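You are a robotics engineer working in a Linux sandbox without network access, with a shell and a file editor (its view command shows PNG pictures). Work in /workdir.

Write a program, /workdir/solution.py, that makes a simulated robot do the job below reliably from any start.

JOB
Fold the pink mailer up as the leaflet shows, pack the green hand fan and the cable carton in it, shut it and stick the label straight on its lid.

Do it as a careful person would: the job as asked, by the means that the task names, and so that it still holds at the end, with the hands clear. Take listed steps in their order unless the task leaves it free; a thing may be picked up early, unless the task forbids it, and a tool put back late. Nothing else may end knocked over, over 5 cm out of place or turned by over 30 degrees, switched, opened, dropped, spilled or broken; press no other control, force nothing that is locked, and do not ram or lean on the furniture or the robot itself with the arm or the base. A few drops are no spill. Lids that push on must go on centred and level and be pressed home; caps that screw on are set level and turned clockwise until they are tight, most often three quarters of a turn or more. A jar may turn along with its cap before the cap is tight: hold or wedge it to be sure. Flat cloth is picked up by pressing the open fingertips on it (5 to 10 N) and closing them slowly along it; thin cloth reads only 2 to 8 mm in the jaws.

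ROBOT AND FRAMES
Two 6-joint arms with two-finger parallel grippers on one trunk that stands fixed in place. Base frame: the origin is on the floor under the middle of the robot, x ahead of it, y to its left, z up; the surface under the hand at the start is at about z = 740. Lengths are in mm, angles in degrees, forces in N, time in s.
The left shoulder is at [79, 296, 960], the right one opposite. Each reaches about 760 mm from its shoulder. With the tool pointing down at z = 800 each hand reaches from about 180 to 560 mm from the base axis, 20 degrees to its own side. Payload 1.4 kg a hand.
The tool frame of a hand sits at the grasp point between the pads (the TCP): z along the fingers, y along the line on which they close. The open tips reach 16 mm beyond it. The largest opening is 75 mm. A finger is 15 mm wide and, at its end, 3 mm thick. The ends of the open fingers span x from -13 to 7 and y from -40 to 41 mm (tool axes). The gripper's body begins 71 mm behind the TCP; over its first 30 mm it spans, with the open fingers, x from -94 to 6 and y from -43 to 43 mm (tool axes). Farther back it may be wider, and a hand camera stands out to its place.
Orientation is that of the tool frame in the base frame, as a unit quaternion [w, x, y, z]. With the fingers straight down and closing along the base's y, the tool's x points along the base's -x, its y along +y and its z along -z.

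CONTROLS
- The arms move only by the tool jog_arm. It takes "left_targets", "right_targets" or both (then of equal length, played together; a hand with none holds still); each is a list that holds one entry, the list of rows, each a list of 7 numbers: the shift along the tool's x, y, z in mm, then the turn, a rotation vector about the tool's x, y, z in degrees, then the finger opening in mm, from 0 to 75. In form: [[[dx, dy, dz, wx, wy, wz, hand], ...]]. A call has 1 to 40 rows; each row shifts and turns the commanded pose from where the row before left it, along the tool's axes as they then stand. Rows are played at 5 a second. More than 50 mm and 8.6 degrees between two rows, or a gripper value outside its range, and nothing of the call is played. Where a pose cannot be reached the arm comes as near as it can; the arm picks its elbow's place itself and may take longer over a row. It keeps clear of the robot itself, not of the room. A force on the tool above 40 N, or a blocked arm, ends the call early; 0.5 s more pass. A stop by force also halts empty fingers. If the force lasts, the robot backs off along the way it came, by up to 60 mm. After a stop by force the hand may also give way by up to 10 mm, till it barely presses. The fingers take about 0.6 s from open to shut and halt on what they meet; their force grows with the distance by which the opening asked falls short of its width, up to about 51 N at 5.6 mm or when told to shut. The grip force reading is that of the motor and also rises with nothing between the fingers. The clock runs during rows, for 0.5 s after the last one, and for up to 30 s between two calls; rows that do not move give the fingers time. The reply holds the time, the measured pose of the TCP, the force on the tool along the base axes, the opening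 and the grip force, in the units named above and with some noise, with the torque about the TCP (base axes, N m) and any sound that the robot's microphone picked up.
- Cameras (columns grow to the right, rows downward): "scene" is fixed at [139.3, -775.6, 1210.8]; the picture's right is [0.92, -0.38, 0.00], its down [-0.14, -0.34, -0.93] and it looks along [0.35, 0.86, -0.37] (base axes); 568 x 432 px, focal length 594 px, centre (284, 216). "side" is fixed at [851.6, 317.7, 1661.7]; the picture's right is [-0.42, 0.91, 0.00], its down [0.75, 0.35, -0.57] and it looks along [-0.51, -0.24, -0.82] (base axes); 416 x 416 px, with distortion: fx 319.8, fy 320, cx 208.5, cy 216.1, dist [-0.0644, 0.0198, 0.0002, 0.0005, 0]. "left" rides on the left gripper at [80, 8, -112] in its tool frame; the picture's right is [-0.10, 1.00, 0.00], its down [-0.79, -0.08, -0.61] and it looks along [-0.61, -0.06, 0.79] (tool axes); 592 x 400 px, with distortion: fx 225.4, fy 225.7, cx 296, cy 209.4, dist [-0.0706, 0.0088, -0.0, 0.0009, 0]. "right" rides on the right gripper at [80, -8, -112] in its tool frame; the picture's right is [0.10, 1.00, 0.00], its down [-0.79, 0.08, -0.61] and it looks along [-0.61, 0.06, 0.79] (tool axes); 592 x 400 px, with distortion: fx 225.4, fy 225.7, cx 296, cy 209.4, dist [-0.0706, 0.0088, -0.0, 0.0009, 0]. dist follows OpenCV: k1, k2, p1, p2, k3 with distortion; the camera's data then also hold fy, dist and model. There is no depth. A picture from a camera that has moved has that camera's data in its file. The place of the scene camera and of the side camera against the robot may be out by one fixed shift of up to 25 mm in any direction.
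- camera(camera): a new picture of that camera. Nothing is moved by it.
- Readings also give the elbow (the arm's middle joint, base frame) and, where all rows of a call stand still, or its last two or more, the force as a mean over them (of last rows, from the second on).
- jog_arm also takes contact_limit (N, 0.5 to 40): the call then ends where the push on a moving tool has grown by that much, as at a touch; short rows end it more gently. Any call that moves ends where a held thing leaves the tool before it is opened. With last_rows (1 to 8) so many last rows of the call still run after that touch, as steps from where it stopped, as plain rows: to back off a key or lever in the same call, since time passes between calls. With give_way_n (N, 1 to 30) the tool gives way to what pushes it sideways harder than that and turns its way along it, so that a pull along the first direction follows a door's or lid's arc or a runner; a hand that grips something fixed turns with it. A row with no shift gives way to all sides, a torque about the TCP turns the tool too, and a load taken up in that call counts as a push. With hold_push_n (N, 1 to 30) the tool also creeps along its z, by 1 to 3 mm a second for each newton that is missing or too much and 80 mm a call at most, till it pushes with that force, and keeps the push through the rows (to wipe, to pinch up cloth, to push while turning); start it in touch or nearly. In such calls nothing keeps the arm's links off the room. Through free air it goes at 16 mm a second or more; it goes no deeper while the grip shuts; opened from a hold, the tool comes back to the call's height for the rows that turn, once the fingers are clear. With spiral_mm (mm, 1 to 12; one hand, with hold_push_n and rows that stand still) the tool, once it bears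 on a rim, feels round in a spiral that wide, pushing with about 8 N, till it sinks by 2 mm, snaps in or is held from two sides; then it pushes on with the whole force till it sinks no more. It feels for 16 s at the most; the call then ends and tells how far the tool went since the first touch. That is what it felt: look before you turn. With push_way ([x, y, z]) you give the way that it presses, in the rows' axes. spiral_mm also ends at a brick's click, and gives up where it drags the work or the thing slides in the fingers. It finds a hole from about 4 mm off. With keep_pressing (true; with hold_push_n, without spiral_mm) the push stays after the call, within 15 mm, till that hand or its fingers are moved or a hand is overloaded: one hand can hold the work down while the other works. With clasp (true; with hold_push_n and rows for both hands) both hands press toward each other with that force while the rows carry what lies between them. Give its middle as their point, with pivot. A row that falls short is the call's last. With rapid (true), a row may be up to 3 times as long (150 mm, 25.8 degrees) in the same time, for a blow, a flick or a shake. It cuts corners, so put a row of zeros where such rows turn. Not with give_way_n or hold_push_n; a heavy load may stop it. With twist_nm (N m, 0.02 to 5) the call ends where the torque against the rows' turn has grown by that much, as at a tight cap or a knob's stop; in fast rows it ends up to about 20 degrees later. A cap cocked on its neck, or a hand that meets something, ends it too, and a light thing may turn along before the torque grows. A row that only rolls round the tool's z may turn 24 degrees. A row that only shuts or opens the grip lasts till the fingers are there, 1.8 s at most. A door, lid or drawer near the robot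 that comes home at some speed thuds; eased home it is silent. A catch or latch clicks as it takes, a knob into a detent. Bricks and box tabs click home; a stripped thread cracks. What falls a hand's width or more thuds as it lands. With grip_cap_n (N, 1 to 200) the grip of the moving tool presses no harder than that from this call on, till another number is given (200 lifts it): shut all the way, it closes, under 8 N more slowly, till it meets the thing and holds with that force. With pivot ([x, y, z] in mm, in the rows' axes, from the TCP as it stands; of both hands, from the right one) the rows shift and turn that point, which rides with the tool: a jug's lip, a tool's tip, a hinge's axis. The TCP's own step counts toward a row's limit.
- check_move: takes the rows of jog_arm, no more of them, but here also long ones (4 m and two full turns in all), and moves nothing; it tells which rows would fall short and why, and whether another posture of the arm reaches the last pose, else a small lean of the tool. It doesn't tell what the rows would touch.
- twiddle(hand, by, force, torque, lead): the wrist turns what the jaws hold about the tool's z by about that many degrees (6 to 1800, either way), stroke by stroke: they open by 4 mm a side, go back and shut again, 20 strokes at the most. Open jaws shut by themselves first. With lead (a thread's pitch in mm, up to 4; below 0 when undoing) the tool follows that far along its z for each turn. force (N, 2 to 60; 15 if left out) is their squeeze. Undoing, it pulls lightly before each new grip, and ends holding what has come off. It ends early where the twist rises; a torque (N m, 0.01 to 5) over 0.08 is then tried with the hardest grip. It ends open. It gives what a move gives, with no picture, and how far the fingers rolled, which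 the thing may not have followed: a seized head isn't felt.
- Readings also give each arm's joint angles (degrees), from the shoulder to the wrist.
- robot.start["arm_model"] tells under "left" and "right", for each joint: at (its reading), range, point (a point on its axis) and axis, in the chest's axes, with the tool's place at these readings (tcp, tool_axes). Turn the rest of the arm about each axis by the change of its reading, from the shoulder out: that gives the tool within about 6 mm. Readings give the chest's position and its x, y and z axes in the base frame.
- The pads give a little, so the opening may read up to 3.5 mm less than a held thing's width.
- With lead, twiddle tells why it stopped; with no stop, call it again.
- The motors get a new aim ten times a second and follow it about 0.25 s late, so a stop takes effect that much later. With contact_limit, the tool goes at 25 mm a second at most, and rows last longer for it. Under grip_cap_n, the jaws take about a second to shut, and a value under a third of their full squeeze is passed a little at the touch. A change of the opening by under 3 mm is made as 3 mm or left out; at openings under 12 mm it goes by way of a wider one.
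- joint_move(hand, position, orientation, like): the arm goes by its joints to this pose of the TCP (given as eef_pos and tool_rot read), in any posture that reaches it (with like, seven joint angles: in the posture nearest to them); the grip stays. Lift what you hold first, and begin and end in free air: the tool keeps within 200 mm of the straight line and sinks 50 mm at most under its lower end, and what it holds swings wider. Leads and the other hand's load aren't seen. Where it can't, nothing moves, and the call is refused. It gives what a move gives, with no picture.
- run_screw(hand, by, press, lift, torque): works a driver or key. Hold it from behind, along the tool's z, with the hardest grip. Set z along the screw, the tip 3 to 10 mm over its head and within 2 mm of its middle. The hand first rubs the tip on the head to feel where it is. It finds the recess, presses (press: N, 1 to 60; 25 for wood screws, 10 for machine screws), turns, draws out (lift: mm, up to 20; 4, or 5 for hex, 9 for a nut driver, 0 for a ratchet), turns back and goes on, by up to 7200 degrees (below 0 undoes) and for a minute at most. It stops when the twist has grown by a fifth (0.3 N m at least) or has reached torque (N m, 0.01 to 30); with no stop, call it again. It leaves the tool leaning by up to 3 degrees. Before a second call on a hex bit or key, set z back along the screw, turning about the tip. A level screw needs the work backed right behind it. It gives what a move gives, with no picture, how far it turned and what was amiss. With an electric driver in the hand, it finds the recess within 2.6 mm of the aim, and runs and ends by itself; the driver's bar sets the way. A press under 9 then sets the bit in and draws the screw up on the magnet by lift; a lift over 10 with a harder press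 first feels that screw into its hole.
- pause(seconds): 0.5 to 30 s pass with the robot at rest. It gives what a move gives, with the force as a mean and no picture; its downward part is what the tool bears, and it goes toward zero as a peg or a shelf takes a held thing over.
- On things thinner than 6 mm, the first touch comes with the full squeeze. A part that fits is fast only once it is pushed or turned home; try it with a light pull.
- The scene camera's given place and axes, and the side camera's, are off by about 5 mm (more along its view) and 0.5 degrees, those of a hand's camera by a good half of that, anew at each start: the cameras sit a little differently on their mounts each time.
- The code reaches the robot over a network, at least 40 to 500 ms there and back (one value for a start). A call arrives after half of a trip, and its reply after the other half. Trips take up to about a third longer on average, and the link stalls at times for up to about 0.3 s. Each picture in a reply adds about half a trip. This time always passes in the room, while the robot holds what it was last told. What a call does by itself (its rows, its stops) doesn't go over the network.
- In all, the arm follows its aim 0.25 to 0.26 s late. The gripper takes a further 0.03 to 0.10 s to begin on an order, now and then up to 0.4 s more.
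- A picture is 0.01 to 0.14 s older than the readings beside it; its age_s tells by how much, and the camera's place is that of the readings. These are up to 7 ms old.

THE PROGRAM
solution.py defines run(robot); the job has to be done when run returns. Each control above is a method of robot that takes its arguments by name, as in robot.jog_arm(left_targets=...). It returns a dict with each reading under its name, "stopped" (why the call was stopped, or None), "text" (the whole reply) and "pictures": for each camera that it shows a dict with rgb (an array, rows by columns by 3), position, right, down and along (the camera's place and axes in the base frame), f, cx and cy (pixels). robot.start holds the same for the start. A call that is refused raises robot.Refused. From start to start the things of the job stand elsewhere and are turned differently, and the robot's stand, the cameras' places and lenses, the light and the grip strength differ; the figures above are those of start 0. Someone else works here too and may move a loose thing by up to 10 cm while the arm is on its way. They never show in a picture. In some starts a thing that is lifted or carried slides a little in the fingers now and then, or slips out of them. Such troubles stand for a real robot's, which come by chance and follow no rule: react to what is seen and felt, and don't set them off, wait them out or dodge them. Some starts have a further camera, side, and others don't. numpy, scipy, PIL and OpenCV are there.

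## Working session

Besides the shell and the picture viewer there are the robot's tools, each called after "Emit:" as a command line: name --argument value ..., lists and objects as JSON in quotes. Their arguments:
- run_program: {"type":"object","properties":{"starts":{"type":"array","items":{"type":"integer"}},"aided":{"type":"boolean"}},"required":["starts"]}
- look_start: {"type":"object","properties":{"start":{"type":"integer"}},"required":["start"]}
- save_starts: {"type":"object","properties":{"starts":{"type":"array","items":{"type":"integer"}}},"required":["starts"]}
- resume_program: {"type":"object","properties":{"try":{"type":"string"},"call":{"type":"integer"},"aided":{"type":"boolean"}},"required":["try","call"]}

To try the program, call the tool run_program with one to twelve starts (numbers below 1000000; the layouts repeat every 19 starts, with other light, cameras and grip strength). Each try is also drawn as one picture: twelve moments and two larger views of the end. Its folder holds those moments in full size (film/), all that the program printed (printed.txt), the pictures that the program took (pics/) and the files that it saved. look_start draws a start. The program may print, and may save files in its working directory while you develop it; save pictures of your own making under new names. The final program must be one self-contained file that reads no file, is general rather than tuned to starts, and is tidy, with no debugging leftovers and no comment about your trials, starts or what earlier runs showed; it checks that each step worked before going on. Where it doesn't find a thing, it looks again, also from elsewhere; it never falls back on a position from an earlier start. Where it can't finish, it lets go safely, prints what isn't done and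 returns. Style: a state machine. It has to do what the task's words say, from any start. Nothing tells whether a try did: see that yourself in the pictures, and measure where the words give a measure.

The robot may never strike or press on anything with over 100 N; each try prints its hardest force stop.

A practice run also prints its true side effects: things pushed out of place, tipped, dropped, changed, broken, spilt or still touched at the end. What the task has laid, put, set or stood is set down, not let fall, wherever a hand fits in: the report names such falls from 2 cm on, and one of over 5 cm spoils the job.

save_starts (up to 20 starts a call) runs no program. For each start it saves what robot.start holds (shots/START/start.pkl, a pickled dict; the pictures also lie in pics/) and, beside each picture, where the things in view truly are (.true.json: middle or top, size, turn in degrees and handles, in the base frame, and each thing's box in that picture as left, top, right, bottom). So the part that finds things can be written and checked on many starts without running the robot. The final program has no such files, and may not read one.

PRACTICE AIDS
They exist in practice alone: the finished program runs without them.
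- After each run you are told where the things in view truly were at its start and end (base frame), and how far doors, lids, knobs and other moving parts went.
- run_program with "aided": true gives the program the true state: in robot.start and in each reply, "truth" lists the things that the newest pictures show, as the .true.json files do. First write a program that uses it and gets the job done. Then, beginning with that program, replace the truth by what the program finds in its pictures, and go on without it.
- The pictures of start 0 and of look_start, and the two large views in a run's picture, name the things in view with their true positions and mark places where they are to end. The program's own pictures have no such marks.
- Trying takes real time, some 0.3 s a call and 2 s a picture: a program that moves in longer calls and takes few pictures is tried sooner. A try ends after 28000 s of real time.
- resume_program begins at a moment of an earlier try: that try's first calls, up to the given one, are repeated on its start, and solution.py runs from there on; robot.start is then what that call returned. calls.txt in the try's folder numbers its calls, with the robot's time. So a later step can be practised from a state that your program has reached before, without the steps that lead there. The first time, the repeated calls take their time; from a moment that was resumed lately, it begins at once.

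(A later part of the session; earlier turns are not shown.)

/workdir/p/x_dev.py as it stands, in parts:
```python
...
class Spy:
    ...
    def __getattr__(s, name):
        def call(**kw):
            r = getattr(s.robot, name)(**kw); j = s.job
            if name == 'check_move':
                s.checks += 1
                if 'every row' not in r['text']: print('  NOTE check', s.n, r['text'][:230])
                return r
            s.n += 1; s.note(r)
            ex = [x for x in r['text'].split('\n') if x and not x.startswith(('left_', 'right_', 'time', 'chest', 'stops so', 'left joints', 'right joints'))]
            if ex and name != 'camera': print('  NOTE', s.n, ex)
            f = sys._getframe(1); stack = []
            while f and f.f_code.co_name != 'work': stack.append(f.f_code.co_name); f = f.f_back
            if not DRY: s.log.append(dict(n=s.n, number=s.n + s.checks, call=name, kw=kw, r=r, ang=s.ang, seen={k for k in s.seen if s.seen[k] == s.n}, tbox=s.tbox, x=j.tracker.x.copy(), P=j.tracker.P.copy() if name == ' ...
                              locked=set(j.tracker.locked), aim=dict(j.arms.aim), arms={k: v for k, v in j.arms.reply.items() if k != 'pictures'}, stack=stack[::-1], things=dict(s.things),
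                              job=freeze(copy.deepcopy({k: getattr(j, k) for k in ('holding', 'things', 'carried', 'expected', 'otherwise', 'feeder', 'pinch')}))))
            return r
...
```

```bash
cd /workdir; cat p/i_bench.py p/e_arms.py
```

```text
# ---------------------------------------------------------------- what all the steps share

def sided(hand, w):
    return w if hand == 'left' else w.mirrored()


class Bench:
    """The robot at its table: what it knows of the things there, and its common moves."""

    def __init__(self, robot):
        self.robot = robot
        self.tracker = Tracker(robot.start)
        self.arms = Arms(robot, self.tracker)
        self.fixed = [name for name in robot.start['pictures'] if name not in HANDS]
        self.holding = dict.fromkeys(HANDS)
        self.things = {}
        self.feeder = None
        self.expected, self.otherwise = {}, []

    @property
    def box(self):
        return self.tracker.box()

    def angle(self, hinge):
        return self.tracker.angles()[hinge]

    def surroundings(self, but=None):
        feeder = [block(EYE, (150, -700, TABLE), (1000, 700, TABLE + 80)) if self.feeder is None else block(self.feeder, *FEEDER)]
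        return FURNITURE + feeder + [b for name, T in self.things.items() if name != but for b in GOODS[name].blocks(T)]

    def obstacles(self):
        return self.surroundings() + mailer_blocks(self.box, self.tracker.angles())

    def ease(self, hand, ways, blocks):
        """The least room, in degrees to a joint's end or in mm to the blocks, along ways in the room."""
        Q = np.array([ik(hand, w.pose) for w in ways])
        room = joint_margin(Q).min()
        if room < 0:
            return room - 100
        gaps = clearances(*arm_balls(hand, Q, max(w.grip for w in ways)), blocks)
        gaps[:, 0] += 20
        gaps[:, 1:len(FURNITURE)] -= 12
        return min(room, gaps.min())

    # ------------------------------------------------------------ looking

    def view(self, name):
        return View(name, self.robot.camera(camera=name)['pictures'][name], self.arms.reply)

    def views(self, hand):
        """Pictures of the fixed cameras, of the other hand if it is free, and last of this one."""
        return [self.view(name) for name in self.fixed + [OTHER[hand]] * (self.holding[OTHER[hand]] is None) + [hand]]

    def agrees(self, views):
        agreeing, due = sum(self.tracker.update(view) for view in views)
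        return agreeing > max(.6 * due, 20)

    def look(self, hand, views=None):
        """Measure the mailer against a hand; raises Trouble if it is no longer where it was."""
        before = self.box
        self.tracker.drift()
        if not self.agrees(views or [self.view(hand)]):
            self.find_mailer(views or self.views(hand), 120)
        if distance(before, self.box) > 16 or abs(yaw_of(inv(before) @ self.box)) > 8:
            raise Trouble('the mailer has moved')

    def find_mailer(self, views, reach):
        """Fit the mailer where it was, or where it covers the most pink if its edges agree better there."""
        tracker, moved = self.tracker, copy.deepcopy(self.tracker)
        moved.place(moved.search(views, reach), 8)
        here, there = (sum(t.update(view) for view in views)[0] for t in (tracker, moved))
        print('  find', here, there, moved.x[Tracker.BOX] - tracker.x[Tracker.BOX])  # dev
        if there > 1.1 * here:
            tracker.x, tracker.P = moved.x, moved.P

    def check(self, hand):
        """Measure the folds that have been worked on: they may be anywhere up to their expected angles, or stand otherwise."""
        views, before = self.views(hand), self.tracker.angles()
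        if self.otherwise:
            self.expected = self.tracker.choose(views, [self.expected, *self.otherwise, {h: before[h] for h in self.expected}])
            before = {**before, **self.expected}
        for hinge, angle in self.expected.items():
            self.tracker.expect(hinge, angle)
        trial = copy.deepcopy(self.tracker)
        trial.drift()
        for view in views:
            trial.update(view)
        for hinge, angle in self.expected.items():
            self.tracker.expect(hinge, trial.scan(views, hinge, min(before[hinge], angle) - 9, max(before[hinge], angle) + 16))
        self.look(hand, views)
        self.expected, self.otherwise = {}, []

    def require(self, hinge, least):
        if self.angle(hinge) < least:
            self.expected = {hinge: self.angle(hinge)}
            raise Trouble(f'the {hinge} fold stands at {self.angle(hinge):.0f} degrees')

    def locate(self, name, views=()):
        """Find the label or one of the goods, from more and more places."""
        hand = 'right' if name == 'label' else 'left'
        views = list(views) or self.views(hand)
        for w in [None] + LOOKOUTS:
            if w:
                self.arms.travel(hand, sided(hand, w), self.obstacles())
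                views = views[-3:] + [self.view(hand)]
            found = find_label(self.tracker, views) if name == 'label' else find_goods(self.tracker, views, name)
            if found is not None:
                return found
        raise Trouble(f'the {name} is not to be seen')

    # ------------------------------------------------------------ moving about the mailer

    def placed(self, hand, w):
        """A way of the left hand in the mailer's frame, as it is for this hand in the room."""
        return sided(hand, w).moved(self.box)

    def goto(self, hand, w):
        self.arms.travel(hand, self.placed(hand, w), self.obstacles())

    def approach(self, hand, w):
        self.goto(hand, w)
        self.look(hand)

    def do(self, hand, ways, step=12., **options):
        self.arms.follow({hand: [self.placed(hand, w) for w in ways]}, step, **options)

    def steer(self, hand, ways):
        """Go through ways one by one, each led by as much as the loaded arm has lagged before."""
        lead = np.zeros(3)
        for w in ways:
            w = self.placed(hand, w)
            self.arms.follow({hand: [w.moved(shift(*lead))]}, 8)
            lag = apply(w.pose, TIP) - apply(self.arms.where(hand), TIP)
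            lead = np.clip(lead + .7 * lag, -25, 25)
        return lead

    def lag(self, hand):
        """How far the fingertips have stayed behind their command."""
        return norm(apply(self.arms.aim[hand], TIP) - apply(self.arms.reading(hand), TIP))

    def hold(self, hand, w):
        """Press the mailer down; a way with open fingers first shuts them on a wall."""
        if self.holding[hand] is w:
            return
        self.let_go(hand)
        self.approach(hand, Way(shift(z=62 if w.grip else 25) @ w.pose, w.grip))
        self.holding[hand] = w
        if w.grip:
            self.do(hand, [Way(shift(z=50) @ w.pose, w.grip), Way(w.pose, w.grip)] + [Way(w.pose)] * 7 + [w.gripping(0)], 10, grip_cap_n=30)
            if self.arms.width(hand) < 1:
                raise Trouble(f'the {hand} hand has missed the wall')
        else:
            self.do(hand, [Way(shift(z=-1) @ w.pose), w], 10)

    def let_go(self, hand):
        held, self.holding[hand] = self.holding[hand], None
        if held is not None:
            here = Way(self.arms.where(hand))
            wide = here.gripping(max(held.grip - 4, 0))
            ways = [here, wide, wide, wide, wide.moved(shift(z=65))] if held.grip else [here, here.moved(shift(z=30))]
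            self.arms.follow({hand: ways}, grip_cap_n=200)

    def step_aside(self, *hands):
        for hand in hands:
            self.let_go(hand)
        for hand in hands:
            self.goto(hand, ASIDE)

    def bring(self, goal, slack=9.):
        """Have the mailer lie at this pose."""
        for _ in range(4):
            off = inv(goal) @ self.box
            if max(abs(off[0, 3]), abs(off[1, 3]) / 2, 2 * abs(yaw_of(off))) < slack:
                return
            self.drag(goal)
        raise Trouble('the mailer will not slide into place')

    def edge_spots(self, hand):
        """Where a fingertip can press sideways against the mailer."""
        if f'{hand} outer' in self.tracker.locked:
            return [(0, 115), (30, 115), (-30, 115)]
        poses = panel_poses(EYE, self.tracker.angles())
        return [(X, Y) for panel, spots in EDGE_SPOTS.items() for X, Y in spots
                if apply(poses[f'{hand} {panel}'], (X, Y * SIDE[hand], 0))[2] < 7]

    def drag(self, goal):
        """Slide the mailer toward a pose, clamped between two fingertips that face each other."""
        def best(hand, spot):
            options = [sided(hand, at_edge(spot, camera, 3.5)) for camera in (180, 205, 230, 255, 155)]
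            path = [blend(self.box, goal, t) for t in np.linspace(0, 1, 5)]
            return max(((min(15, self.ease(hand, [w.moved(T) for T in path], self.surroundings())), w) for w in options),
                       key=lambda option: option[0])

        pairs = [(best('left', a), best('right', b)) for a in self.edge_spots('left') for b in self.edge_spots('right') if a[0] == b[0]]
        print('ease', [[round(e) for e, _ in p] for p in pairs])  # dev
        if not pairs:
            raise Trouble('the mailer offers no edges to slide it by')
        fingers = {h: w for h, (_, w) in zip(HANDS, max(pairs, key=lambda pair: min(pair[0][0], pair[1][0])))}

        def off(hand, out, up):
            return Way(self.box @ shift(0, out * SIDE[hand], up) @ fingers[hand].pose)

        for hand in HANDS:
            self.let_go(hand)
        for hand in HANDS:
            self.arms.travel(hand, off(hand, 10, 30), self.obstacles())
            self.look(hand)
        path = [blend(self.box, goal, t) for t in np.linspace(0, 1, 7)]
        self.arms.follow({h: [off(h, 9, 8), off(h, 8, -3), w.moved(path[0])] for h, w in fingers.items()}, 8)
        self.arms.follow({h: [w.moved(T) for T in path] for h, w in fingers.items()}, 12)
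        self.tracker.place((*goal[:2, 3], yaw_of(goal)), 7)
        lead = dict.fromkeys(HANDS, np.zeros(3))
        for _ in range(4):
            lags = [(goal @ w.pose - self.arms.where(h))[:2, 3] for h, w in fingers.items()]
            lags = [np.array([lag[0], np.mean(lags, 0)[1], 0]) for lag in lags]
            if max(map(norm, lags)) < 4:
                break
            lead = {h: lead[h] + lag for h, lag in zip(HANDS, lags)}
            self.arms.follow({h: [w.moved(shift(*lead[h]) @ goal)] for h, w in fingers.items()}, 6)
        here = {h: Way(self.arms.where(h)) for h in HANDS}
        self.arms.follow({h: [w.moved(shift(0, 8 * SIDE[h], up)) for up in (0, 35)] for h, w in here.items()})
        self.find_mailer(self.views('left'), 40)

# ---------------------------------------------------------------- motion

ARM_GUARD = 25.


def within_reach(hand, T):
    """The pose, if need be leaned back toward the shoulder about the fingertips."""
    tip = apply(T, TIP)
    axis = rot('z', azimuth_of(tip - shoulder(hand)))[:, 1]
    leaned = (shift(*tip) @ pose(from_rotvec(-deg * axis)) @ shift(*-tip) @ T for deg in range(13))
    return next((U for U in leaned if joint_margin(ik(hand, U)) > 2), T)


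class Arms:
    """Moves the hands through true poses, by way of the tracker's model of the arms' errors."""

    def __init__(self, robot, tracker):
        self.robot, self.tracker = robot, tracker
        self.reply = robot.start
        self.aim = {h: read_pose(self.reply, h) for h in HANDS}
        self.grip = {h: float(np.clip(self.reply[h + '_width'], 0, 75)) for h in HANDS}
        self.load = dict.fromkeys(HANDS, NO_LOAD)
        self.clicks = 0

    def reading(self, hand):
        return read_pose(self.reply, hand)

    def where(self, hand):
        return self.tracker.true_pose(hand, self.reading(hand))

    def width(self, hand):
        return self.reply[hand + '_width']

    def balls(self, hand):
        return arm_balls(hand, ik(hand, self.where(hand)), self.grip[hand], self.load[hand])

    def aim_for(self, hand, w):
        """The command that gives the way's pose, led beyond it so that the soft joints exert its force."""
        T = within_reach(hand, self.tracker.command(hand, w.pose))
        if not w.force.any():
            return T
        q = ik(hand, T)
        point = apply(T @ inv(w.pose), w.point)
        torque = np.array([axis @ np.cross(point - origin, w.force) for origin, axis, _ in chain(hand, q)])
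        return fk(hand, np.clip(q + np.degrees(torque / 1000 / JOINT_STIFFNESS), *JOINT_RANGE.T))

    def rows(self, aims, step=15., turn=5.):
        """Rows of at most so much that lead one hand or both through lists of (aim, opening)."""
        aims = {h: [(self.aim[h], 0)] + aims[h] for h in aims}
        rows = {h: [] for h in aims}
        for legs in zip(*[zip(a, a[1:]) for a in aims.values()]):
            moves = [inv(A) @ B for (A, _), (B, _) in legs]
            n = int(max(max(norm(D[:3, 3]) / step, norm(to_rotvec(D[:3, :3])) / turn) for D in moves)) + 1
            for hand, ((A, _), (B, grip)) in zip(aims, legs):
                rows[hand] += [(blend(A, B, (i + 1) / n), grip) for i in range(n)]
        return rows

    def follow(self, ways, step=15., turn=5., **options):
        """Straight moves through the ways of one hand or both."""
        self.play(self.rows({h: [(self.aim_for(h, w), w.grip) for w in ways[h]] for h in ways}, step, turn), **options)

    def travel(self, hand, w, blocks, step=40.):
        """Go to a way on a path that keeps clear of the blocks and of the other arm."""
        centres, radii = self.balls(OTHER[hand])

        def gaps(Q):
            return clearances(*arm_balls(hand, Q, w.grip, self.load[hand]), blocks, (centres, radii + ARM_GUARD))

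        end = self.aim_for(hand, Way(w.pose))
        if joint_margin(ik(hand, end)) < 0:
            raise Trouble(f'the {hand} arm cannot reach that far')
        start, goal = (ik(hand, self.tracker.true_pose(hand, T)) for T in (self.aim[hand], end))
        if gaps(goal)[0, -1] < -ARM_GUARD:
            raise Trouble(f'the {OTHER[hand]} arm is in the way')
        path = [ik(hand, self.tracker.command(hand, fk(hand, q))) for q in find_path(hand, start, goal, gaps)]
        rows = [(self.aim[hand], w.grip)] * 2 if w.grip < self.grip[hand] - 5 else []
        for a, b in zip(path, path[1:]):
            fine = [fk(hand, q) for q in np.linspace(a, b, 11)]
            moves = [inv(A) @ B for A, B in zip(fine, fine[1:])]
            n = int(10 * max(max(norm(D[:3, 3]) / step, norm(to_rotvec(D[:3, :3])) * 5 / step) for D in moves)) + 1
            rows += [(fk(hand, q), w.grip) for q in [*np.linspace(a, b, n + 1)[1:], b]]
        self.play({hand: rows + rows[-1:]})

    def targets(self, rows):
        """The rows as the robot takes them: each is a step from the one before."""
        def step(A, B, grip):
            D = inv(A) @ B
            return [*map(float, D[:3, 3]), *map(float, to_rotvec(D[:3, :3])), float(grip)]
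        return {h + '_targets': [[step(A, B, grip) for (A, _), (B, grip) in zip([(self.aim[h], 0), *rows[h]], rows[h])]] for h in rows}

    def playable(self, rows):
        """The rows, but those that come too near the robot's body moved forward; raises Trouble if some still fall short."""
        for _ in range(5):
            text = self.robot.check_move(**self.targets(rows))['text']
            short = re.search(r'(left|right) hand would fall short: row (\d+)', text)
            if not short:
                return rows
            hand, row = short[1], int(short[2]) - 1
            if hand not in rows or "robot's body" not in text:
                break
            gaps = clearances(*arm_balls(hand, [ik(hand, T) for T, _ in rows[hand]], 40), FURNITURE[1:]).min(1)
            steps = np.clip(gaps[row] + 6 - gaps, 0, 16)
            rows = {**rows, hand: [(shift(x=step) @ T, grip) for step, (T, grip) in zip(steps, rows[hand])]}
        raise Trouble(f'the move cannot be made: {text}')

    def play(self, rows, **options):
        """Send (aim, opening) rows; raises Trouble if the robot ends them early."""
        while all(rows.values()):
            part = self.playable({h: rows[h][:40] for h in rows})
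            self.reply = self.robot.jog_arm(**self.targets(part), **options)
            self.clicks += self.reply['text'].count('click')
            stop = self.reply['stopped'] or self.reply['text'] * ('out of reach' in self.reply['text'])
            last = re.search(r'row (\d+)', stop)
            done = int(last[1]) if last else 40
            for hand in part:
                self.aim[hand], self.grip[hand] = part[hand][:done][-1]
            if self.reply['stopped']:
                meant, self.aim = self.aim, {h: self.reading(h) for h in HANDS}
                if 'held thing left' not in stop or any(len(self.load[h]) for h in rows):
                    raise Trouble(f'the move was stopped: {stop}')
                self.play(self.rows({h: [(meant[h], self.grip[h])] for h in HANDS}))
            elif stop:
                raise Trouble('the move has fallen short')
            rows = {h: rows[h][done:] for h in rows}
```

```bash
cd /workdir; cat t/prep.py; cat t/tr.py; cat t/sum.py; cat p/b_mailer.py; cat tmp/e1.py
```

```text
"usage: prep.py run:start:n ...: make resume snapshots (n = any call; job state from the last state start)"
from v import *
for arg in sys.argv[1:]:
    run,st,n=arg.split(':'); n=int(n); name=f'{run}_start{st}'; L=logs(name); S=pickle.load(open(f'/workdir/runs/{name}/snaps.pkl','rb'))
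    k=max(k for k in S if k<=n); d=S[k]; l=next(l for l in L if l['n']==n)
    if k<n:
        nxt=next((m for m in L if m['n']>n),l); d['tracker']['x']=nxt['x'] if l['call']=='camera' else l['x']; d['tracker']['locked']=l['locked']
        P=[m['P'] for m in L if m['n']<=n and m['P'] is not None]
        if P: d['tracker']['P']=P[-1]
        d['arms']['aim']=l['aim']; d['arms']['reply']=l['arms'] if l['call']=='camera' else {a:b for a,b in l['r'].items() if a!='pictures'}
        for m in L:
            for h in HANDS:
                if m['n']<=n and h+'_targets' in m['kw']: d['arms']['grip'][h]=m['kw'][h+'_targets'][0][-1][-1]
        if 'job' in l: d['job'].update(l['job'])
        d['spy'].update(n=n,ang=l['ang'],tbox=l['tbox'],things=l['things'])
    r=l['r']; d['key']=np.array(next(iter(r['pictures'].values()))['position'] if l['call']=='camera' else [*r['left_eef_pos'],*r['right_eef_pos']])
    pickle.dump(d,open(f'/workdir/tmp/snaps/{run}_{st}_{n}.pkl','wb')); print(arg,d['state'],k,l['call'],'CALL',l.get('number',n))
"usage: tr.py run:start first last hinges [hand]: per-call true angles, tip in the box frame as read and as aimed"
from v import *
def trace(name,a,b,hs,hand=None,cams=False):
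    L=logs(name.replace(':','_start')); t=Tracker(start_of(name,L))
    for l in L:
        if a<=l['n']<=b and (l['call']!='camera' or cams):
            t.x=l['x']; r=l['r'] if l['call']!='camera' else l['arms']; s=f"{l['n']} {l['stack'][-3] if l['call']=='jog_arm' and len(l['stack'])>2 else l['call']:8.8} "+' '.join(f"{k}={l['ang'][LONG[k]]:.0f}{'' if LONG[k] in l['seen'] else '?'}" for k in hs)
            for h in [hand] if hand else [h for h in HANDS if h+'_targets' in l['kw']]:
                W=inv(t.box())@t.true_pose(h,read_pose(r,h)); Aim=inv(t.box())@t.true_pose(h,l['aim'][h]); f=np.array(r[h+'_ft_force'])
                s+=f" | {h[0]} tip{apply(W,TIP).round().astype(int)} aim{apply(Aim,TIP).round().astype(int)} w{r[h+'_width']:.1f} F{f.round().astype(int)}"
            tb=l['tbox']; print(s+(f" box{tb[0]:.0f},{tb[1]:.0f},{tb[3]:.0f}"+(f' tilt{tb[4]}' if tb[4]>1 else '') if tb else '')+(' CLICK' if 'click' in l['r'].get('text','') else ''))
if __name__=='__main__': trace(sys.argv[1],int(sys.argv[2]),int(sys.argv[3]),sys.argv[4].split(','),*sys.argv[5:])
"usage: sum.py run [v]: troubles and end of each try"
import sys,glob,re
for d in sorted(glob.glob(f'/workdir/runs/{sys.argv[1]}_start*'),key=lambda d:int(d.split('start')[1])):
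    n=int(d.split('start')[1]); L=open(d+'/dev.txt').read().split('\n'); p=open(d+'/printed.txt').read().strip().split('\n')[-1]
    print(f'--- {n} (layout {n%19}) {p[:80]} | {L[-2][:130]}'); k=0; call=''
    for l in L:
        m=re.match(r'#(\d+)',l); call=m[1] if m else call
        if (re.match(r'[a-z_ ]+: |CRASH',l) or 'VISION' in l or 'TILT' in l) and k<int(sys.argv[2] if len(sys.argv)>2 else 6): print('    ',call,l[:150]); k+=1

# ---------------------------------------------------------------- the mailer

CARD = 3.


class Panel(NamedTuple):
    """A flat part of the blank; a positive angle folds it up about its hinge."""
    parent: str
    hinge: np.ndarray
    axis: np.ndarray
    outline: np.ndarray
    folds: tuple


def make_panels():
    panels = {}

    def add(name, parent, hinge, axis, outline, folds):
        panels[name] = Panel(parent, np.array([*hinge, CARD / 2]), np.array([*axis, 0.]),
                             np.array(outline, float), folds)

    def both(half):
        return half + [(x, -y) for x, y in half[::-1]]

    add('base', '', (0, 0), (0, 1), both([(-61.5, 113.3), (61.5, 113.3)]), (0, 1, 2, 3))
    add('front', 'base', (-61.5, 0), (0, 1),
        both([(-126, 4), (-130, 9), (-136.5, 10.7), (-136.5, 110), (-61.5, 110)]), (3, 4, 5))
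    add('back', 'base', (61.5, 0), (0, -1), both([(61.5, 110), (136.5, 110)]), (0, 1, 2, 3))
    add('lid', 'back', (136.5, 0), (0, -1), both([(136.5, 102), (256.5, 102)]), (0, 1, 2, 3))
    add('tuck', 'lid', (256.5, 0), (0, -1),
        both([(256.5, 97.6), (305, 97.6), (314, 95.8), (320, 91.5), (324, 85.5), (325.8, 77)]), (11,))
    ear = [(64.3, 110), (64.3, 164), (67, 167), (118.5, 167), (132, 143), (134.5, 110)]
    wing = [(139, 102), (139.5, 112), (143, 122), (154.6, 139.3), (174.3, 156.7), (191, 168),
            (228.5, 168), (250, 102)]
    outer = [(-63.2, 113.3), (-63.2, 188.3), (63.2, 188.3), (63.2, 113.3)]
    top = [(-59.3, 188.3), (-59.3, 195.3), (59.3, 195.3), (59.3, 188.3)]
    inner = [(-59.2, 195.3), (-56.4, 267), (-44, 267), (-42, 270), (-22, 270), (-20, 267),
             (20, 267), (22, 270), (42, 270), (44, 267), (56.4, 267), (59.2, 195.3)]
    for hand, s in SIDE.items():
        for name, parent, outline, folds in (
                ('front ear', 'front', [(-x, y) for x, y in ear], (5,)),
                ('back ear', 'back', ear, (5,)),
                ('wing', 'lid', wing, (7,)),
                ('outer', 'base', outer, (1, 3)),
                ('top', f'{hand} outer', top, (1, 3)),
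                ('inner', f'{hand} top', inner, (11,))):
            add(f'{hand} {name}', parent, (0, s * outline[0][1]), (s, 0),
                [(x, s * y) for x, y in outline], folds)
    return panels


PANELS = make_panels()
HINGES = list(PANELS)[1:]
FLAT = dict.fromkeys(HINGES, 0.)
RAISED = {'outer': 45, 'top': 18, 'inner': 9}
HALF_ROLLED = {'outer': 50, 'top': 40, 'inner': 68}
ROLLED = {'outer': 90, 'top': 89, 'inner': 91, 'front ear': 90, 'back ear': 90}
OPEN_BOX = {**FLAT, 'front': 88, 'back': 88, **{f'{hand} {panel}': angle for hand in HANDS for panel, angle in ROLLED.items()}}


def panel_poses(base, angles):
    """Pose of every panel's flat coordinates."""
    poses = {'base': base}
    for name in HINGES:
        panel = PANELS[name]
        R = from_rotvec(panel.axis * angles[name])
        poses[name] = poses[panel.parent] @ pose(R, panel.hinge - R @ panel.hinge)
    return poses


def lineage(name):
    """The hinges between a panel and the base."""
    return [] if name == 'base' else [name] + lineage(PANELS[name].parent)


RESUME=True; GUARD=False; STOP='pack'
def EXP(j):
    h='right'; j.do(h, OFF_WALL, 10, grip_cap_n=200); show(j,h,'off')
    S=[{f'{h} {p}': a for p,a in s.items()} for s in (RAISED,HALF_ROLLED,ROLLED)]; j.expected,j.otherwise=S[1],[S[0],S[2]]
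    j.recover()
    do=j.do
    def do2(hand,ways,*a,**k):
        if ways is FLAP_BACK:
            for w in ways: do(hand,[w],*a,**k); show(j,hand,'back')
        else: do(hand,ways,*a,**k); show(j,hand,'do')
    j.do=do2; Job.roll_right_side(j); del j.do
    return work(j,'flatten_wing')
```

```bash
cd /workdir; cat p/c1_track.py
```

```text
# ---------------------------------------------------------------- tracking

def outline_samples():
    """Points along every panel's outline: place, outward normal, panel number, whether on a fold."""
    samples = []
    for number, (name, panel) in enumerate(PANELS.items()):
        edges = np.roll(panel.outline, -1, 0) - panel.outline
        sense = np.sign((panel.outline[:, 0] * edges[:, 1] - panel.outline[:, 1] * edges[:, 0]).sum())
        for k, (corner, edge) in enumerate(zip(panel.outline, edges)):
            length = norm(edge)
            if length > 6 and not (name.endswith('inner') and k in (3, 7)):
                normal = [*unit([edge[1], -edge[0]]) * sense, 0]
                samples += [([*corner + t * edge, CARD / 2], normal, number, k in panel.folds)
                            for t in np.linspace(3 / length, 1 - 3 / length, max(1, int(length / 4.5)))]
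    return [np.array(column) for column in zip(*samples)]


def dense(outline, z):
    """A polygon with corners every 25 mm, so that it can bend in a picture."""
    sides = [np.linspace(a, b, int(norm(b - a) / 25) + 1, endpoint=False) for a, b in zip(outline, np.roll(outline, -1, 0))]
    return np.insert(np.vstack(sides), 2, z, 1)


EDGE_POINTS, EDGE_NORMALS, EDGE_PANELS, EDGE_IS_FOLD = outline_samples()
PANEL_SHAPES = [dense(panel.outline, CARD / 2) for panel in PANELS.values()]
MOVED_BY = {hinge: np.array([hinge in lineage(name) for name in PANELS]) for hinge in HINGES}
FINGER_OUTLINE = np.array([[-45.1, 0, -41.2], [-10.3, 0, 10.1], [6.8, 0, 13.2], [6.8, 2.25, 13.2],
                           [7.2, 6.65, -13.7], [7.8, 23.1, -55]])


def finger_samples(width):
    """Points and tangents on the fingers' outline as the hand camera sees it."""
    points, tangents = [], []
    for s in (1, -1):
        for k, parts in ((0, np.linspace(.35, .9, 6 * (width > 20))), (2, [.5, .5]),
                         (3, np.linspace(.12, .85, 7)), (4, np.linspace(.08, .85, 12))):
            edge = FINGER_OUTLINE[k + 1] - FINGER_OUTLINE[k]
            points += [(FINGER_OUTLINE[k] + t * edge + [0, width / 2, 0]) * [1, s, 1] for t in parts]
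            tangents += [unit(edge) * [s, 1, s]] * len(parts)
    return np.array(points), np.array(tangents)


def twist(A, B):
    D = B @ inv(A)
    return np.r_[cv2.Rodrigues(D[:3, :3])[0].ravel(), D[:3, 3]]


def wrenches(pic, camera, points, normals):
    """How a twist of the points moves their pixels along the normals."""
    pixels = project(pic, apply(inv(camera), points))
    g = np.stack([((project(pic, apply(inv(camera), points + .1 * e)) - pixels) * normals).sum(1) / .1
                  for e in np.eye(3)], 1)
    return np.c_[np.cross(points, g), g]


def mailer_mask(pic, camera, poses):
    to_camera = inv(camera)
    return silhouette(pic, [apply(to_camera @ T, shape) for T, shape in zip(poses.values(), PANEL_SHAPES)])


def hidden(eye, points, poses):
    """Which points lie behind a panel."""
    behind = np.zeros(len(points), bool)
    for name, T in poses.items():
        a, b = apply(inv(T), eye), apply(inv(T), points)
        t = (a[2] - CARD / 2) / (a[2] - b[:, 2] + 1e-9)
        crossing = (t > 0) & ((1 - t) * norm(b - a) > 4)
        behind[crossing] |= inside(PANELS[name].outline, (a + t[:, None] * (b - a))[crossing, :2])
    return behind


def mailer_edges(view, camera, poses, radius):
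    """The edges of the pink faces that are found: their samples, points, normals and misses; how many agree and were due."""
    T = np.array(list(poses.values()))[EDGE_PANELS]
    points = np.einsum('nij,nj->ni', T[:, :3, :3], EDGE_POINTS) + T[:, :3, 3]
    outward, up = np.einsum('nij,nj->ni', T[:, :3, :3], EDGE_NORMALS), T[:, :3, 2]
    sight = unit(camera[:3, 3] - points)
    facing = (sight * up).sum(1)
    points += up * np.sign(facing)[:, None] * CARD / 2
    seen, R = apply(inv(camera), points), camera[:3, :3]
    pixels, normals = image_normals(view.pic, seen, np.cross(outward, up) @ R, outward @ R)
    shown = (seen[:, 2] > 20) & (np.abs(facing) > .12) & (at_pixels(view.dim, pixels - 4 * normals, 1) < .5)
    shown[shown] = ~hidden(camera[:3, 3], (points - 2 * outward)[shown], poses)
    cut_width = CARD * (sight * outward).sum(1) * view.pic['f'] / norm(seen) * ~EDGE_IS_FOLD
    beyond = pixels + normals * (3 + np.maximum(cut_width, 0))[:, None]
    outermost = at_pixels(mailer_mask(view.pic, camera, poses), beyond, 1) < .5
    due = shown & outermost & (at_pixels(view.dim, beyond + normals, 1) < .5)
    found, fall = edge_search(view.pinkness, pixels, normals, radius)
    before, after = (at_pixels(view.redness, found + d * normals) for d in (-2.5, 2))
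    clear = (at_pixels(view.dim, found + 3.5 * normals, 1) < .5) & (after < .04)
    cut = (cut_width > 1.5) & (radius < 6) & (after < .75 * before)
    glare = (at_pixels(view.light, found - 2.5 * normals) > 210) & (before > 0) & (after < -.1)
    good = shown & (fall > 14) & ((before > .06) | glare) & np.where(outermost, clear, cut)
    misses = ((pixels - found) * normals).sum(1)
    agreeing = (due & good & (np.abs(misses) < 2.5)).sum()
    return good, points[good], normals[good], misses[good], (agreeing, due.sum())


def finger_edges(view, mount, radius):
    """Points, normals and misses of the fingers' outline, where it shows against the mailer."""
    points, tangents = finger_samples(view.width)
    pixels, normals = image_normals(view.pic, apply(inv(mount), points), tangents @ mount[:3, :3])
    found, fall = edge_search(-view.light, pixels, normals, min(radius, 8))
    good = (fall > 30) & (at_pixels(view.pinkness, found + 2.5 * normals) > 18)
    return points[good], normals[good], ((pixels - found) * normals).sum(1)[good]


class Tracker:
    """A Kalman filter over the errors of the arms and the cameras, the mailer's pose and its folds."""
    ERRORS = {'left': slice(0, 21), 'right': slice(21, 42), 'scene': slice(42, 48), 'side': slice(48, 54)}
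    BOX = slice(54, 57)
    FOLDS = slice(57, 57 + len(HINGES))

    def __init__(self, start):
        self.x = np.zeros(self.FOLDS.stop)
        spread = np.full(len(self.x), 1e-3)
        for name, part in self.ERRORS.items():
            if name in HANDS:
                self.x[part][17:] = .04, .1, .6, 1.05
                spread[part] = (1.5, 1.5, 1.5, 3, 3, 2.5,  # joint offsets
                                .25, .25, .25, 2, 2, 4,  # camera mount
                                8, 8, 4, .7, .7,  # shift and tilt of the arm's foot
                                .04, .06, .25, .3)  # sag per N m
            else:
                spread[part] = .5, .5, .5, 14, 14, 14
        self.P = np.diag(spread ** 2)
        self.locked = set()
        self.mounts = {h: inv(read_pose(start, h)) @ camera_pose(start['pictures'][h]) for h in HANDS}

    def index(self, hinge):
        return self.FOLDS.start + HINGES.index(hinge)

    def loosen(self, i, spread, value):
        self.P[i, :] = self.P[:, i] = 0
        self.x[i], self.P[i, i] = value, spread ** 2

    def place(self, place, spread):
        for i, value in enumerate(place):
            self.loosen(self.BOX.start + i, spread / (4 if i == 2 else 1), value)

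    def expect(self, hinge, angle, spread=6.):
        self.loosen(self.index(hinge), spread, angle)

    def doubt(self, hinge):
        return self.P[self.index(hinge), self.index(hinge)] ** .5

    def lock(self, angles):
        """These folds are now held fast by others."""
        for hinge, angle in angles.items():
            self.expect(hinge, angle, 1)
        self.locked |= set(angles)

    def drift(self):
        """The mailer may have slid a little, and what stands off the table may have given way."""
        spread = np.zeros(len(self.x))
        spread[self.BOX] = 2.5, 2.5, .8
        for name, T in panel_poses(EYE, self.angles()).items():
            if name != 'base' and name not in self.locked:
                spread[self.index(name)] = 1.2 if apply(T, dense(PANELS[name].outline, 0))[:, 2].max() > 8 else .15
        self.P += np.diag(spread ** 2)

    def box(self, x=None):
        return on_table(*(self.x if x is None else x)[self.BOX])

    def angles(self, x=None):
        return dict(zip(HINGES, (self.x if x is None else x)[self.FOLDS]))

    def poses(self, x=None):
        return panel_poses(self.box(x), self.angles(x))

    @staticmethod
    def foot(hand, errors):
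        R = from_rotvec([*errors[15:17], 0])
        return pose(R, shoulder(hand) - R @ shoulder(hand) + errors[12:15])

    def true_pose(self, hand, reading, x=None):
        errors = (self.x if x is None else x)[self.ERRORS[hand]]
        q = ik(hand, reading)
        return self.foot(hand, errors) @ fk(hand, q + errors[:6] + np.r_[0, errors[17:], 0] * gravity_torque(hand, q))

    def command(self, hand, T):
        """The reading at which the tool is truly at T."""
        errors = self.x[self.ERRORS[hand]]
        q = ik(hand, inv(self.foot(hand, errors)) @ T) - errors[:6]
        sag = np.r_[0, errors[17:], 0]
        return fk(hand, q - sag * gravity_torque(hand, q - sag * gravity_torque(hand, q)))

    def mount(self, hand, x):
        errors = x[self.ERRORS[hand]]
        return self.mounts[hand] @ pose(from_rotvec(errors[6:9]), errors[9:12])

    def camera(self, view, x=None, jitter=np.zeros(6)):
        x = self.x if x is None else x
        if view.name in HANDS:
            reading = camera_pose(view.pic) @ inv(self.mounts[view.name])
            T, mount = self.true_pose(view.name, reading, x), self.mount(view.name, x)
        else:
            T, mount, jitter = camera_pose(view.pic), EYE, jitter + x[self.ERRORS[view.name]]
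        return pose(from_rotvec(jitter[:3]) @ T[:3, :3], T[:3, 3] + jitter[3:]) @ mount

    def from_above(self, views, image, height):
        """What the views together show of a level plane; image(view) is what each one shows."""
        maps, weights = zip(*(from_above(v.pic, self.camera(v), image(v), height) for v in views))
        return (np.array(maps) * weights).sum(0) / (np.sum(weights, 0) + .03)

    def scorer(self, views, thing, near):
        """A function that tells how well, in square mm or so, the masks that it is given cover the thing."""
        sights = [(v.pic, self.camera(v), v.evidence(thing)) for v in views]
        scales = [np.clip(norm(C[:3, 3] - near[:3, 3]) / pic['f'], .7, 1.5) ** 2 for pic, C, _ in sights]
        return lambda mask: sum(s * overlap(e, mask(pic, C)) for s, (pic, C, e) in zip(scales, sights))

    def cover(self, views):
        score = self.scorer(views, 'mailer', self.box())

        def covered(x):
            poses = self.poses(x)
            return score(lambda pic, camera: mailer_mask(pic, camera, poses))
        return covered

    def choose(self, views, options):
        """Which of some sets of fold angles lets the mailer cover the most pink."""
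        covered = self.cover(views)
        return max(options, key=lambda angles: covered(np.r_[self.x[:self.FOLDS.start], list({**self.angles(), **angles}.values())]))

    def scan(self, views, hinge, low, high):
        """Try a range of angles of a fold, in case it is far from where it was expected."""
        covered, i = self.cover(views), self.index(hinge)
        turns = [0, *np.arange(low, high, 3.) - self.x[i]]
        scores = [covered(self.x + turn * (np.arange(len(self.x)) == i)) - 20 * abs(turn) for turn in turns]
        self.x[i] += turns[np.argmax(scores)]
        return self.x[i]

    def search(self, views, reach):
        """The place where the mailer covers the most pink, so far around where it was."""
        covered = self.cover(views)

        def placed(place):
            return covered(np.r_[self.x[:self.BOX.start], place, self.x[self.FOLDS]])
        steps = np.arange(-reach, reach + 1, 40)
        seeds = sorted((self.x[self.BOX] + [x, y, 0] for x in steps for y in steps), key=placed)[-2:]
        return max((climb(placed, seed, (16, 16, 6), 4) for seed in seeds), key=lambda found: found[1])[0]

    def update(self, view, seed=None):
        """Fit the state to a picture's edges, if they agree; returns how many points do, and how many should."""
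        n = len(self.x)
        information = np.zeros((n + 6, n + 6))
        information[:n, :n] = np.linalg.inv(self.P)
        information[n:, n:] = np.diag(np.array([.12, .12, .12, .7, .7, .5]) ** -2)
        prior = np.r_[self.x, np.zeros(6)]
        z = prior if seed is None else np.r_[prior[:self.BOX.start], seed, prior[self.BOX.stop:]]

        def camera(z):
            return self.camera(view, z, z[n:])

        def twists(f, indices):
            J, T = np.zeros((6, n + 6)), f(z)
            for i in indices:
                J[:, i] = twist(T, f(z + .01 * (np.arange(n + 6) == i))) / .01
            return J

        own = np.arange(n)[self.ERRORS[view.name]]
        by_camera = twists(camera, np.r_[own, n:n + 6])
        for radius in (12, 8, 5, 3, 3):
            poses = self.poses(z)
            good, points, normals, misses, (agreeing, due) = mailer_edges(view, camera(z), poses, radius)
            W = wrenches(view.pic, camera(z), points, normals)
            J = W @ (twists(self.box, np.arange(n)[self.BOX]) - by_camera)
            for hinge in HINGES:
                axis = poses[hinge][:3, :3] @ PANELS[hinge].axis
                turn = np.radians(np.r_[axis, np.cross(apply(poses[hinge], PANELS[hinge].hinge), axis)])
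                J[:, self.index(hinge)] = W @ turn * MOVED_BY[hinge][EDGE_PANELS[good]]
            sigma = max(1., radius / 4) * (1 + EDGE_IS_FOLD[good])
            if view.name in HANDS:
                mount = self.mount(view.name, z)
                points, normals, off = finger_edges(view, mount, radius)
                by_mount = twists(lambda z: self.mount(view.name, z), own[6:12])
                J = np.r_[J, -wrenches(view.pic, mount, points, normals) @ by_mount]
                misses, sigma = np.r_[misses, off], np.r_[sigma, np.full(len(off), max(.6, radius / 4))]
            step = np.zeros(n + 6)
            for _ in range(4):
                weight = 1 / (sigma ** 2 + (misses + J @ step) ** 2)
                hessian = J.T @ (J * weight[:, None]) + information
                step = -np.linalg.solve(hessian, J.T @ (misses * weight) + information @ (z - prior))
            z = z + step
        if agreeing >= .6 * due:
            self.x, self.P = z[:n], np.linalg.inv(hessian)[:n, :n]
        return np.array([agreeing, due])
```

```bash
cd /workdir; python3 - <<'E'
import re
s=open('p/x_dev.py').read()
s=s.replace("""        def call(**kw):
            r = getattr(s.robot, name)(**kw); j = s.job
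""","""        def call(**kw):
            j = s.job
            if s.log: s.log[-1]['aim'] = dict(j.arms.aim)
            r = getattr(s.robot, name)(**kw)
""")
open('p/x_dev.py','w').write(s)
E
grep -n "==\|:" runs/099_start61/dev.txt | grep -v NOTE | cut -c1-170 | head -40
```

```text
28:#225 == flatten_wing t=439 Lfe=-9/-9 Lbe=-9/-10 Lwin=25/24? box[377.  13.   0.] err[-3.7  0.6 -0.5]
30:#235 == fold_left_ears t=457 Lfe=-8/-9 Lbe=-10/-10 box[377.  13.   0.] err[-1.  -1.6 -0.1]
34:#249 == roll_left_side t=485 Lfe=76/62 Lbe=77/76 box[377.  13.   0.] err[-0.2 -0.9  0. ]
39:roll_left_side: the move was stopped: stopped in row 5 (left hand): the force on the tool passed its limit at 40 N (the readings are from after the stop); the commande
48:#295 == roll_left_side t=560 Lfe=57/55 Lbe=75/60 Ltop=29/41 Linn=10/-1 box[377.  13.   0.] err[-1.  -0.8  0.2]
50:roll_left_side: the move was stopped: stopped in row 8 (left hand): the force on the tool passed its limit at 40 N (the readings are from after the stop); the commande
57:#317 == roll_left_side t=587 Lfe=56/56 Lbe=60/60 Ltop=32/41 Linn=7/-1 box[378.  14.   0.] err[-1.2 -1.4  0.4]
59:roll_left_side: the move was stopped: stopped in row 4 (left hand): the force on the tool passed its limit at 40 N (the readings are from after the stop); the commande
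67:#346 == roll_left_side t=643 Lfe=48/47 Lbe=60/60 Ltop=33/42 Linn=7/0 box[377.  14.   1.] err[-0.6 -0.6 -0.2]
69:roll_left_side: the move was stopped: stopped in row 4 (left hand): the force on the tool passed its limit at 40 N (the readings are from after the stop); the commande
```

```bash
cd /workdir/t; sed -n 30,47p ../runs/099_start61/dev.txt | cut -c1-200; python3 tr.py 099:61 235 285 Lout,Ltop,Linn,Lfe,Lbe left | cut -c1-150
```

```text
#235 == fold_left_ears t=457 Lfe=-8/-9 Lbe=-10/-10 box[377.  13.   0.] err[-1.  -1.6 -0.1]
#242 check Lfe=78/77 box[377.  13.   0.] err[ 0.  -0.5 -0.1]
#249 check Lbe=77/76 box[377.  13.   0.] err[-0.2 -0.9  0. ]
  VISION Lfe 76 is 62
#249 == roll_left_side t=485 Lfe=76/62 Lbe=77/76 box[377.  13.   0.] err[-0.2 -0.9  0. ]
#259 check Ltop=9/8 Linn=-0/0 box[377.  12.   0.] err[-0.2 -1.1 -0. ]
  VISION Lfe 72 is 62
#269 check Ltop=10/11 Linn=2/1 box[377.  12.   0.] err[-0.  -1.1 -0. ]
  NOTE 279 ['stopped in row 5 (left hand): the force on the tool passed its limit at 40 N (the readings are from after the stop); the commanded pose is now the measured one']
roll_left_side: the move was stopped: stopped in row 5 (left hand): the force on the tool passed its limit at 40 N (the readings are from after the stop); the commanded pose is now the measured one
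  at 279 ['state', 'roll_left_side', 'roll_side', 'lock_side', 'do', 'follow', 'play'] w 0.0 9.1
#283 trouble Lfe=63/46 Lbe=77/60 Ltop=10/41 box[379.  13.   0.] err[-1.4 -4.3  0.1]
  find 737 736 [-0.7  0.9  0.1]
#295 check Lout=1/0? Ltop=29/41 Linn=10/-1 box[377.  13.   0.] err[-1.  -0.8  0.2]
  VISION Lbe 75 is 60
  VISION Ltop 29 is 41
  VISION Linn 10 is -1
#295 recovered Lfe=57/55 Lbe=75/60 Ltop=29/41 Linn=10/-1 box[377.  13.   0.] err[-1.  -0.8  0.2]
236 goto     Lout=-0 Ltop=1 Linn=-0 Lfe=-9 Lbe=-10? | l tip[-97 178  28] aim[ 26 144 146] w0.0 F[0 1 0] box377,13,0
238 do       Lout=-0 Ltop=1 Linn=-0? Lfe=152 Lbe=-10 | l tip[-35  74  12] aim[-99 172  33] w0.0 F[1 0 1] box377,13,0
239 do       Lout=-0 Ltop=1 Linn=-0 Lfe=77 Lbe=-10 | l tip[-39 170  51] aim[-41  67  20] w0.0 F[ 1 -1 -1] box377,13,0
243 goto     Lout=-0 Ltop=1 Linn=-0 Lfe=77? Lbe=-10 | l tip[ 97 178  31] aim[-40 165  58] w0.0 F[-2  1  1] box377,13,0
245 do       Lout=-0 Ltop=1 Linn=-0? Lfe=131 Lbe=151 | l tip[40 82 12] aim[ 96 173  32] w0.0 F[-3  5  3] box377,13,0
246 do       Lout=0 Ltop=1 Linn=-0 Lfe=62 Lbe=76 | l tip[  6 177  81] aim[44 66 20] w0.0 F[ 0  0 -2] box377,13,0
250 goto     Lout=0 Ltop=1 Linn=-0 Lfe=62? Lbe=76? | l tip[  2 258  33] aim[  8 172  85] w50.4 F[0 0 1] box377,13,0
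252 do       Lout=0 Ltop=1 Linn=-0 Lfe=62 Lbe=76? | l tip[  3 240   6] aim[ -1 253  32] w51.0 F[-2  5  4] box377,13,0
253 do       Lout=0 Ltop=1 Linn=-0 Lfe=62 Lbe=76? | l tip[  3 239   7] aim[ -3 207   7] w51.2 F[1 7 0] box377,13,0
254 do       Lout=2 Ltop=1 Linn=0 Lfe=62 Lbe=76? | l tip[  3 239  12] aim[ -2 206  15] w51.0 F[1 6 0] box377,12,0
255 do       Lout=5 Ltop=26 Linn=15 Lfe=62 Lbe=76 | l tip[  2 218  65] aim[ -2 205  21] w50.7 F[0 5 1] box377,12,0
256 do       Lout=-0 Ltop=8 Linn=0 Lfe=62 Lbe=76? | l tip[ -1 256  60] aim[  0 194  71] w50.4 F[ 2  0 -1] box377,12,0
260 goto     Lout=-0 Ltop=8 Linn=0 Lfe=62? Lbe=76? | l tip[  1 256  38] aim[  1 253  62] w50.4 F[-1  0  0] box377,12,0
262 do       Lout=-0 Ltop=8 Linn=0 Lfe=62 Lbe=76? | l tip[  1 238   9] aim[ -1 250  35] w50.7 F[-1  4  0] box377,12,0
263 do       Lout=-0 Ltop=8 Linn=0 Lfe=62 Lbe=76? | l tip[  1 238  10] aim[ -1 220  12] w50.7 F[ 1  3 -1] box377,12,0
264 do       Lout=-0 Ltop=10 Linn=2 Lfe=62 Lbe=76 | l tip[  1 238  14] aim[ -1 219  15] w50.7 F[0 4 0] box377,12,0
265 do       Lout=3 Ltop=29 Linn=14 Lfe=62 Lbe=76 | l tip[  1 216  57] aim[ -1 218  21] w50.7 F[-1  3  0] box377,12,0
266 do       Lout=-0 Ltop=11 Linn=1 Lfe=62 Lbe=76? | l tip[ -1 255  50] aim[  0 196  63] w50.4 F[ 0  0 -1] box377,12,0
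270 goto     Lout=-0 Ltop=11 Linn=1 Lfe=62? Lbe=76? | l tip[ -8 293  32] aim[  0 250  53] w0.0 F[-1  0  0] box377,12,0
272 do       Lout=-0? Ltop=11? Linn=1? Lfe=64 Lbe=76 | l tip[-12  80 105] aim[ -8 288  30] w0.0 F[-3  3  0] box376,12,0
273 do       Lout=-1 Ltop=42 Linn=1? Lfe=62 Lbe=76 | l tip[-13  94  62] aim[ -8  76 114] w74.9 F[-3  3  1] box376,12,0
274 do       Lout=0 Ltop=42 Linn=-1 Lfe=31 Lbe=74 | l tip[ -6 106  16] aim[-13  90  67] w29.9 F[ 0 -2  2] box376,12,0
275 do       Lout=0 Ltop=42 Linn=-1 Lfe=47 Lbe=60 | l tip[  4 115  13] aim[-11 105  16] w0.0 F[0 1 0] box376,12,0
276 do       Lout=-0 Ltop=42 Linn=-1 Lfe=42 Lbe=60 | l tip[  6 114  11] aim[  2 110  18] w13.0 F[-2  2  2] box376,12,0
277 do       Lout=0 Ltop=42 Linn=-1 Lfe=33 Lbe=60 | l tip[  3 119   5] aim[  2 110  13] w13.0 F[-6  0 22] box376,12,0
278 do       Lout=0 Ltop=42 Linn=-1 Lfe=33 Lbe=60 | l tip[  4 120   5] aim[-40 142 -29] w13.0 F[-6 -1 24] box376,12,0
279 do       Lout=0 Ltop=42 Linn=-1 Lfe=46 Lbe=60 | l tip[ 10 112   8] aim[-47 147 -34] w0.0 F[-1  0  0] box379,13,0
284 recover  Lout=0 Ltop=41 Linn=-1 Lfe=55 Lbe=60 | l tip[-19 117  71] aim[ 10 112   8] w0.0 F[ 0  1 -1] box377,13,0
285 let_go   Lout=0 Ltop=41 Linn=-1 Lfe=55 Lbe=60 | l tip[-19 117  71] aim[-13 111  81] w0.0 F[0 0 0] box377,13,0
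```

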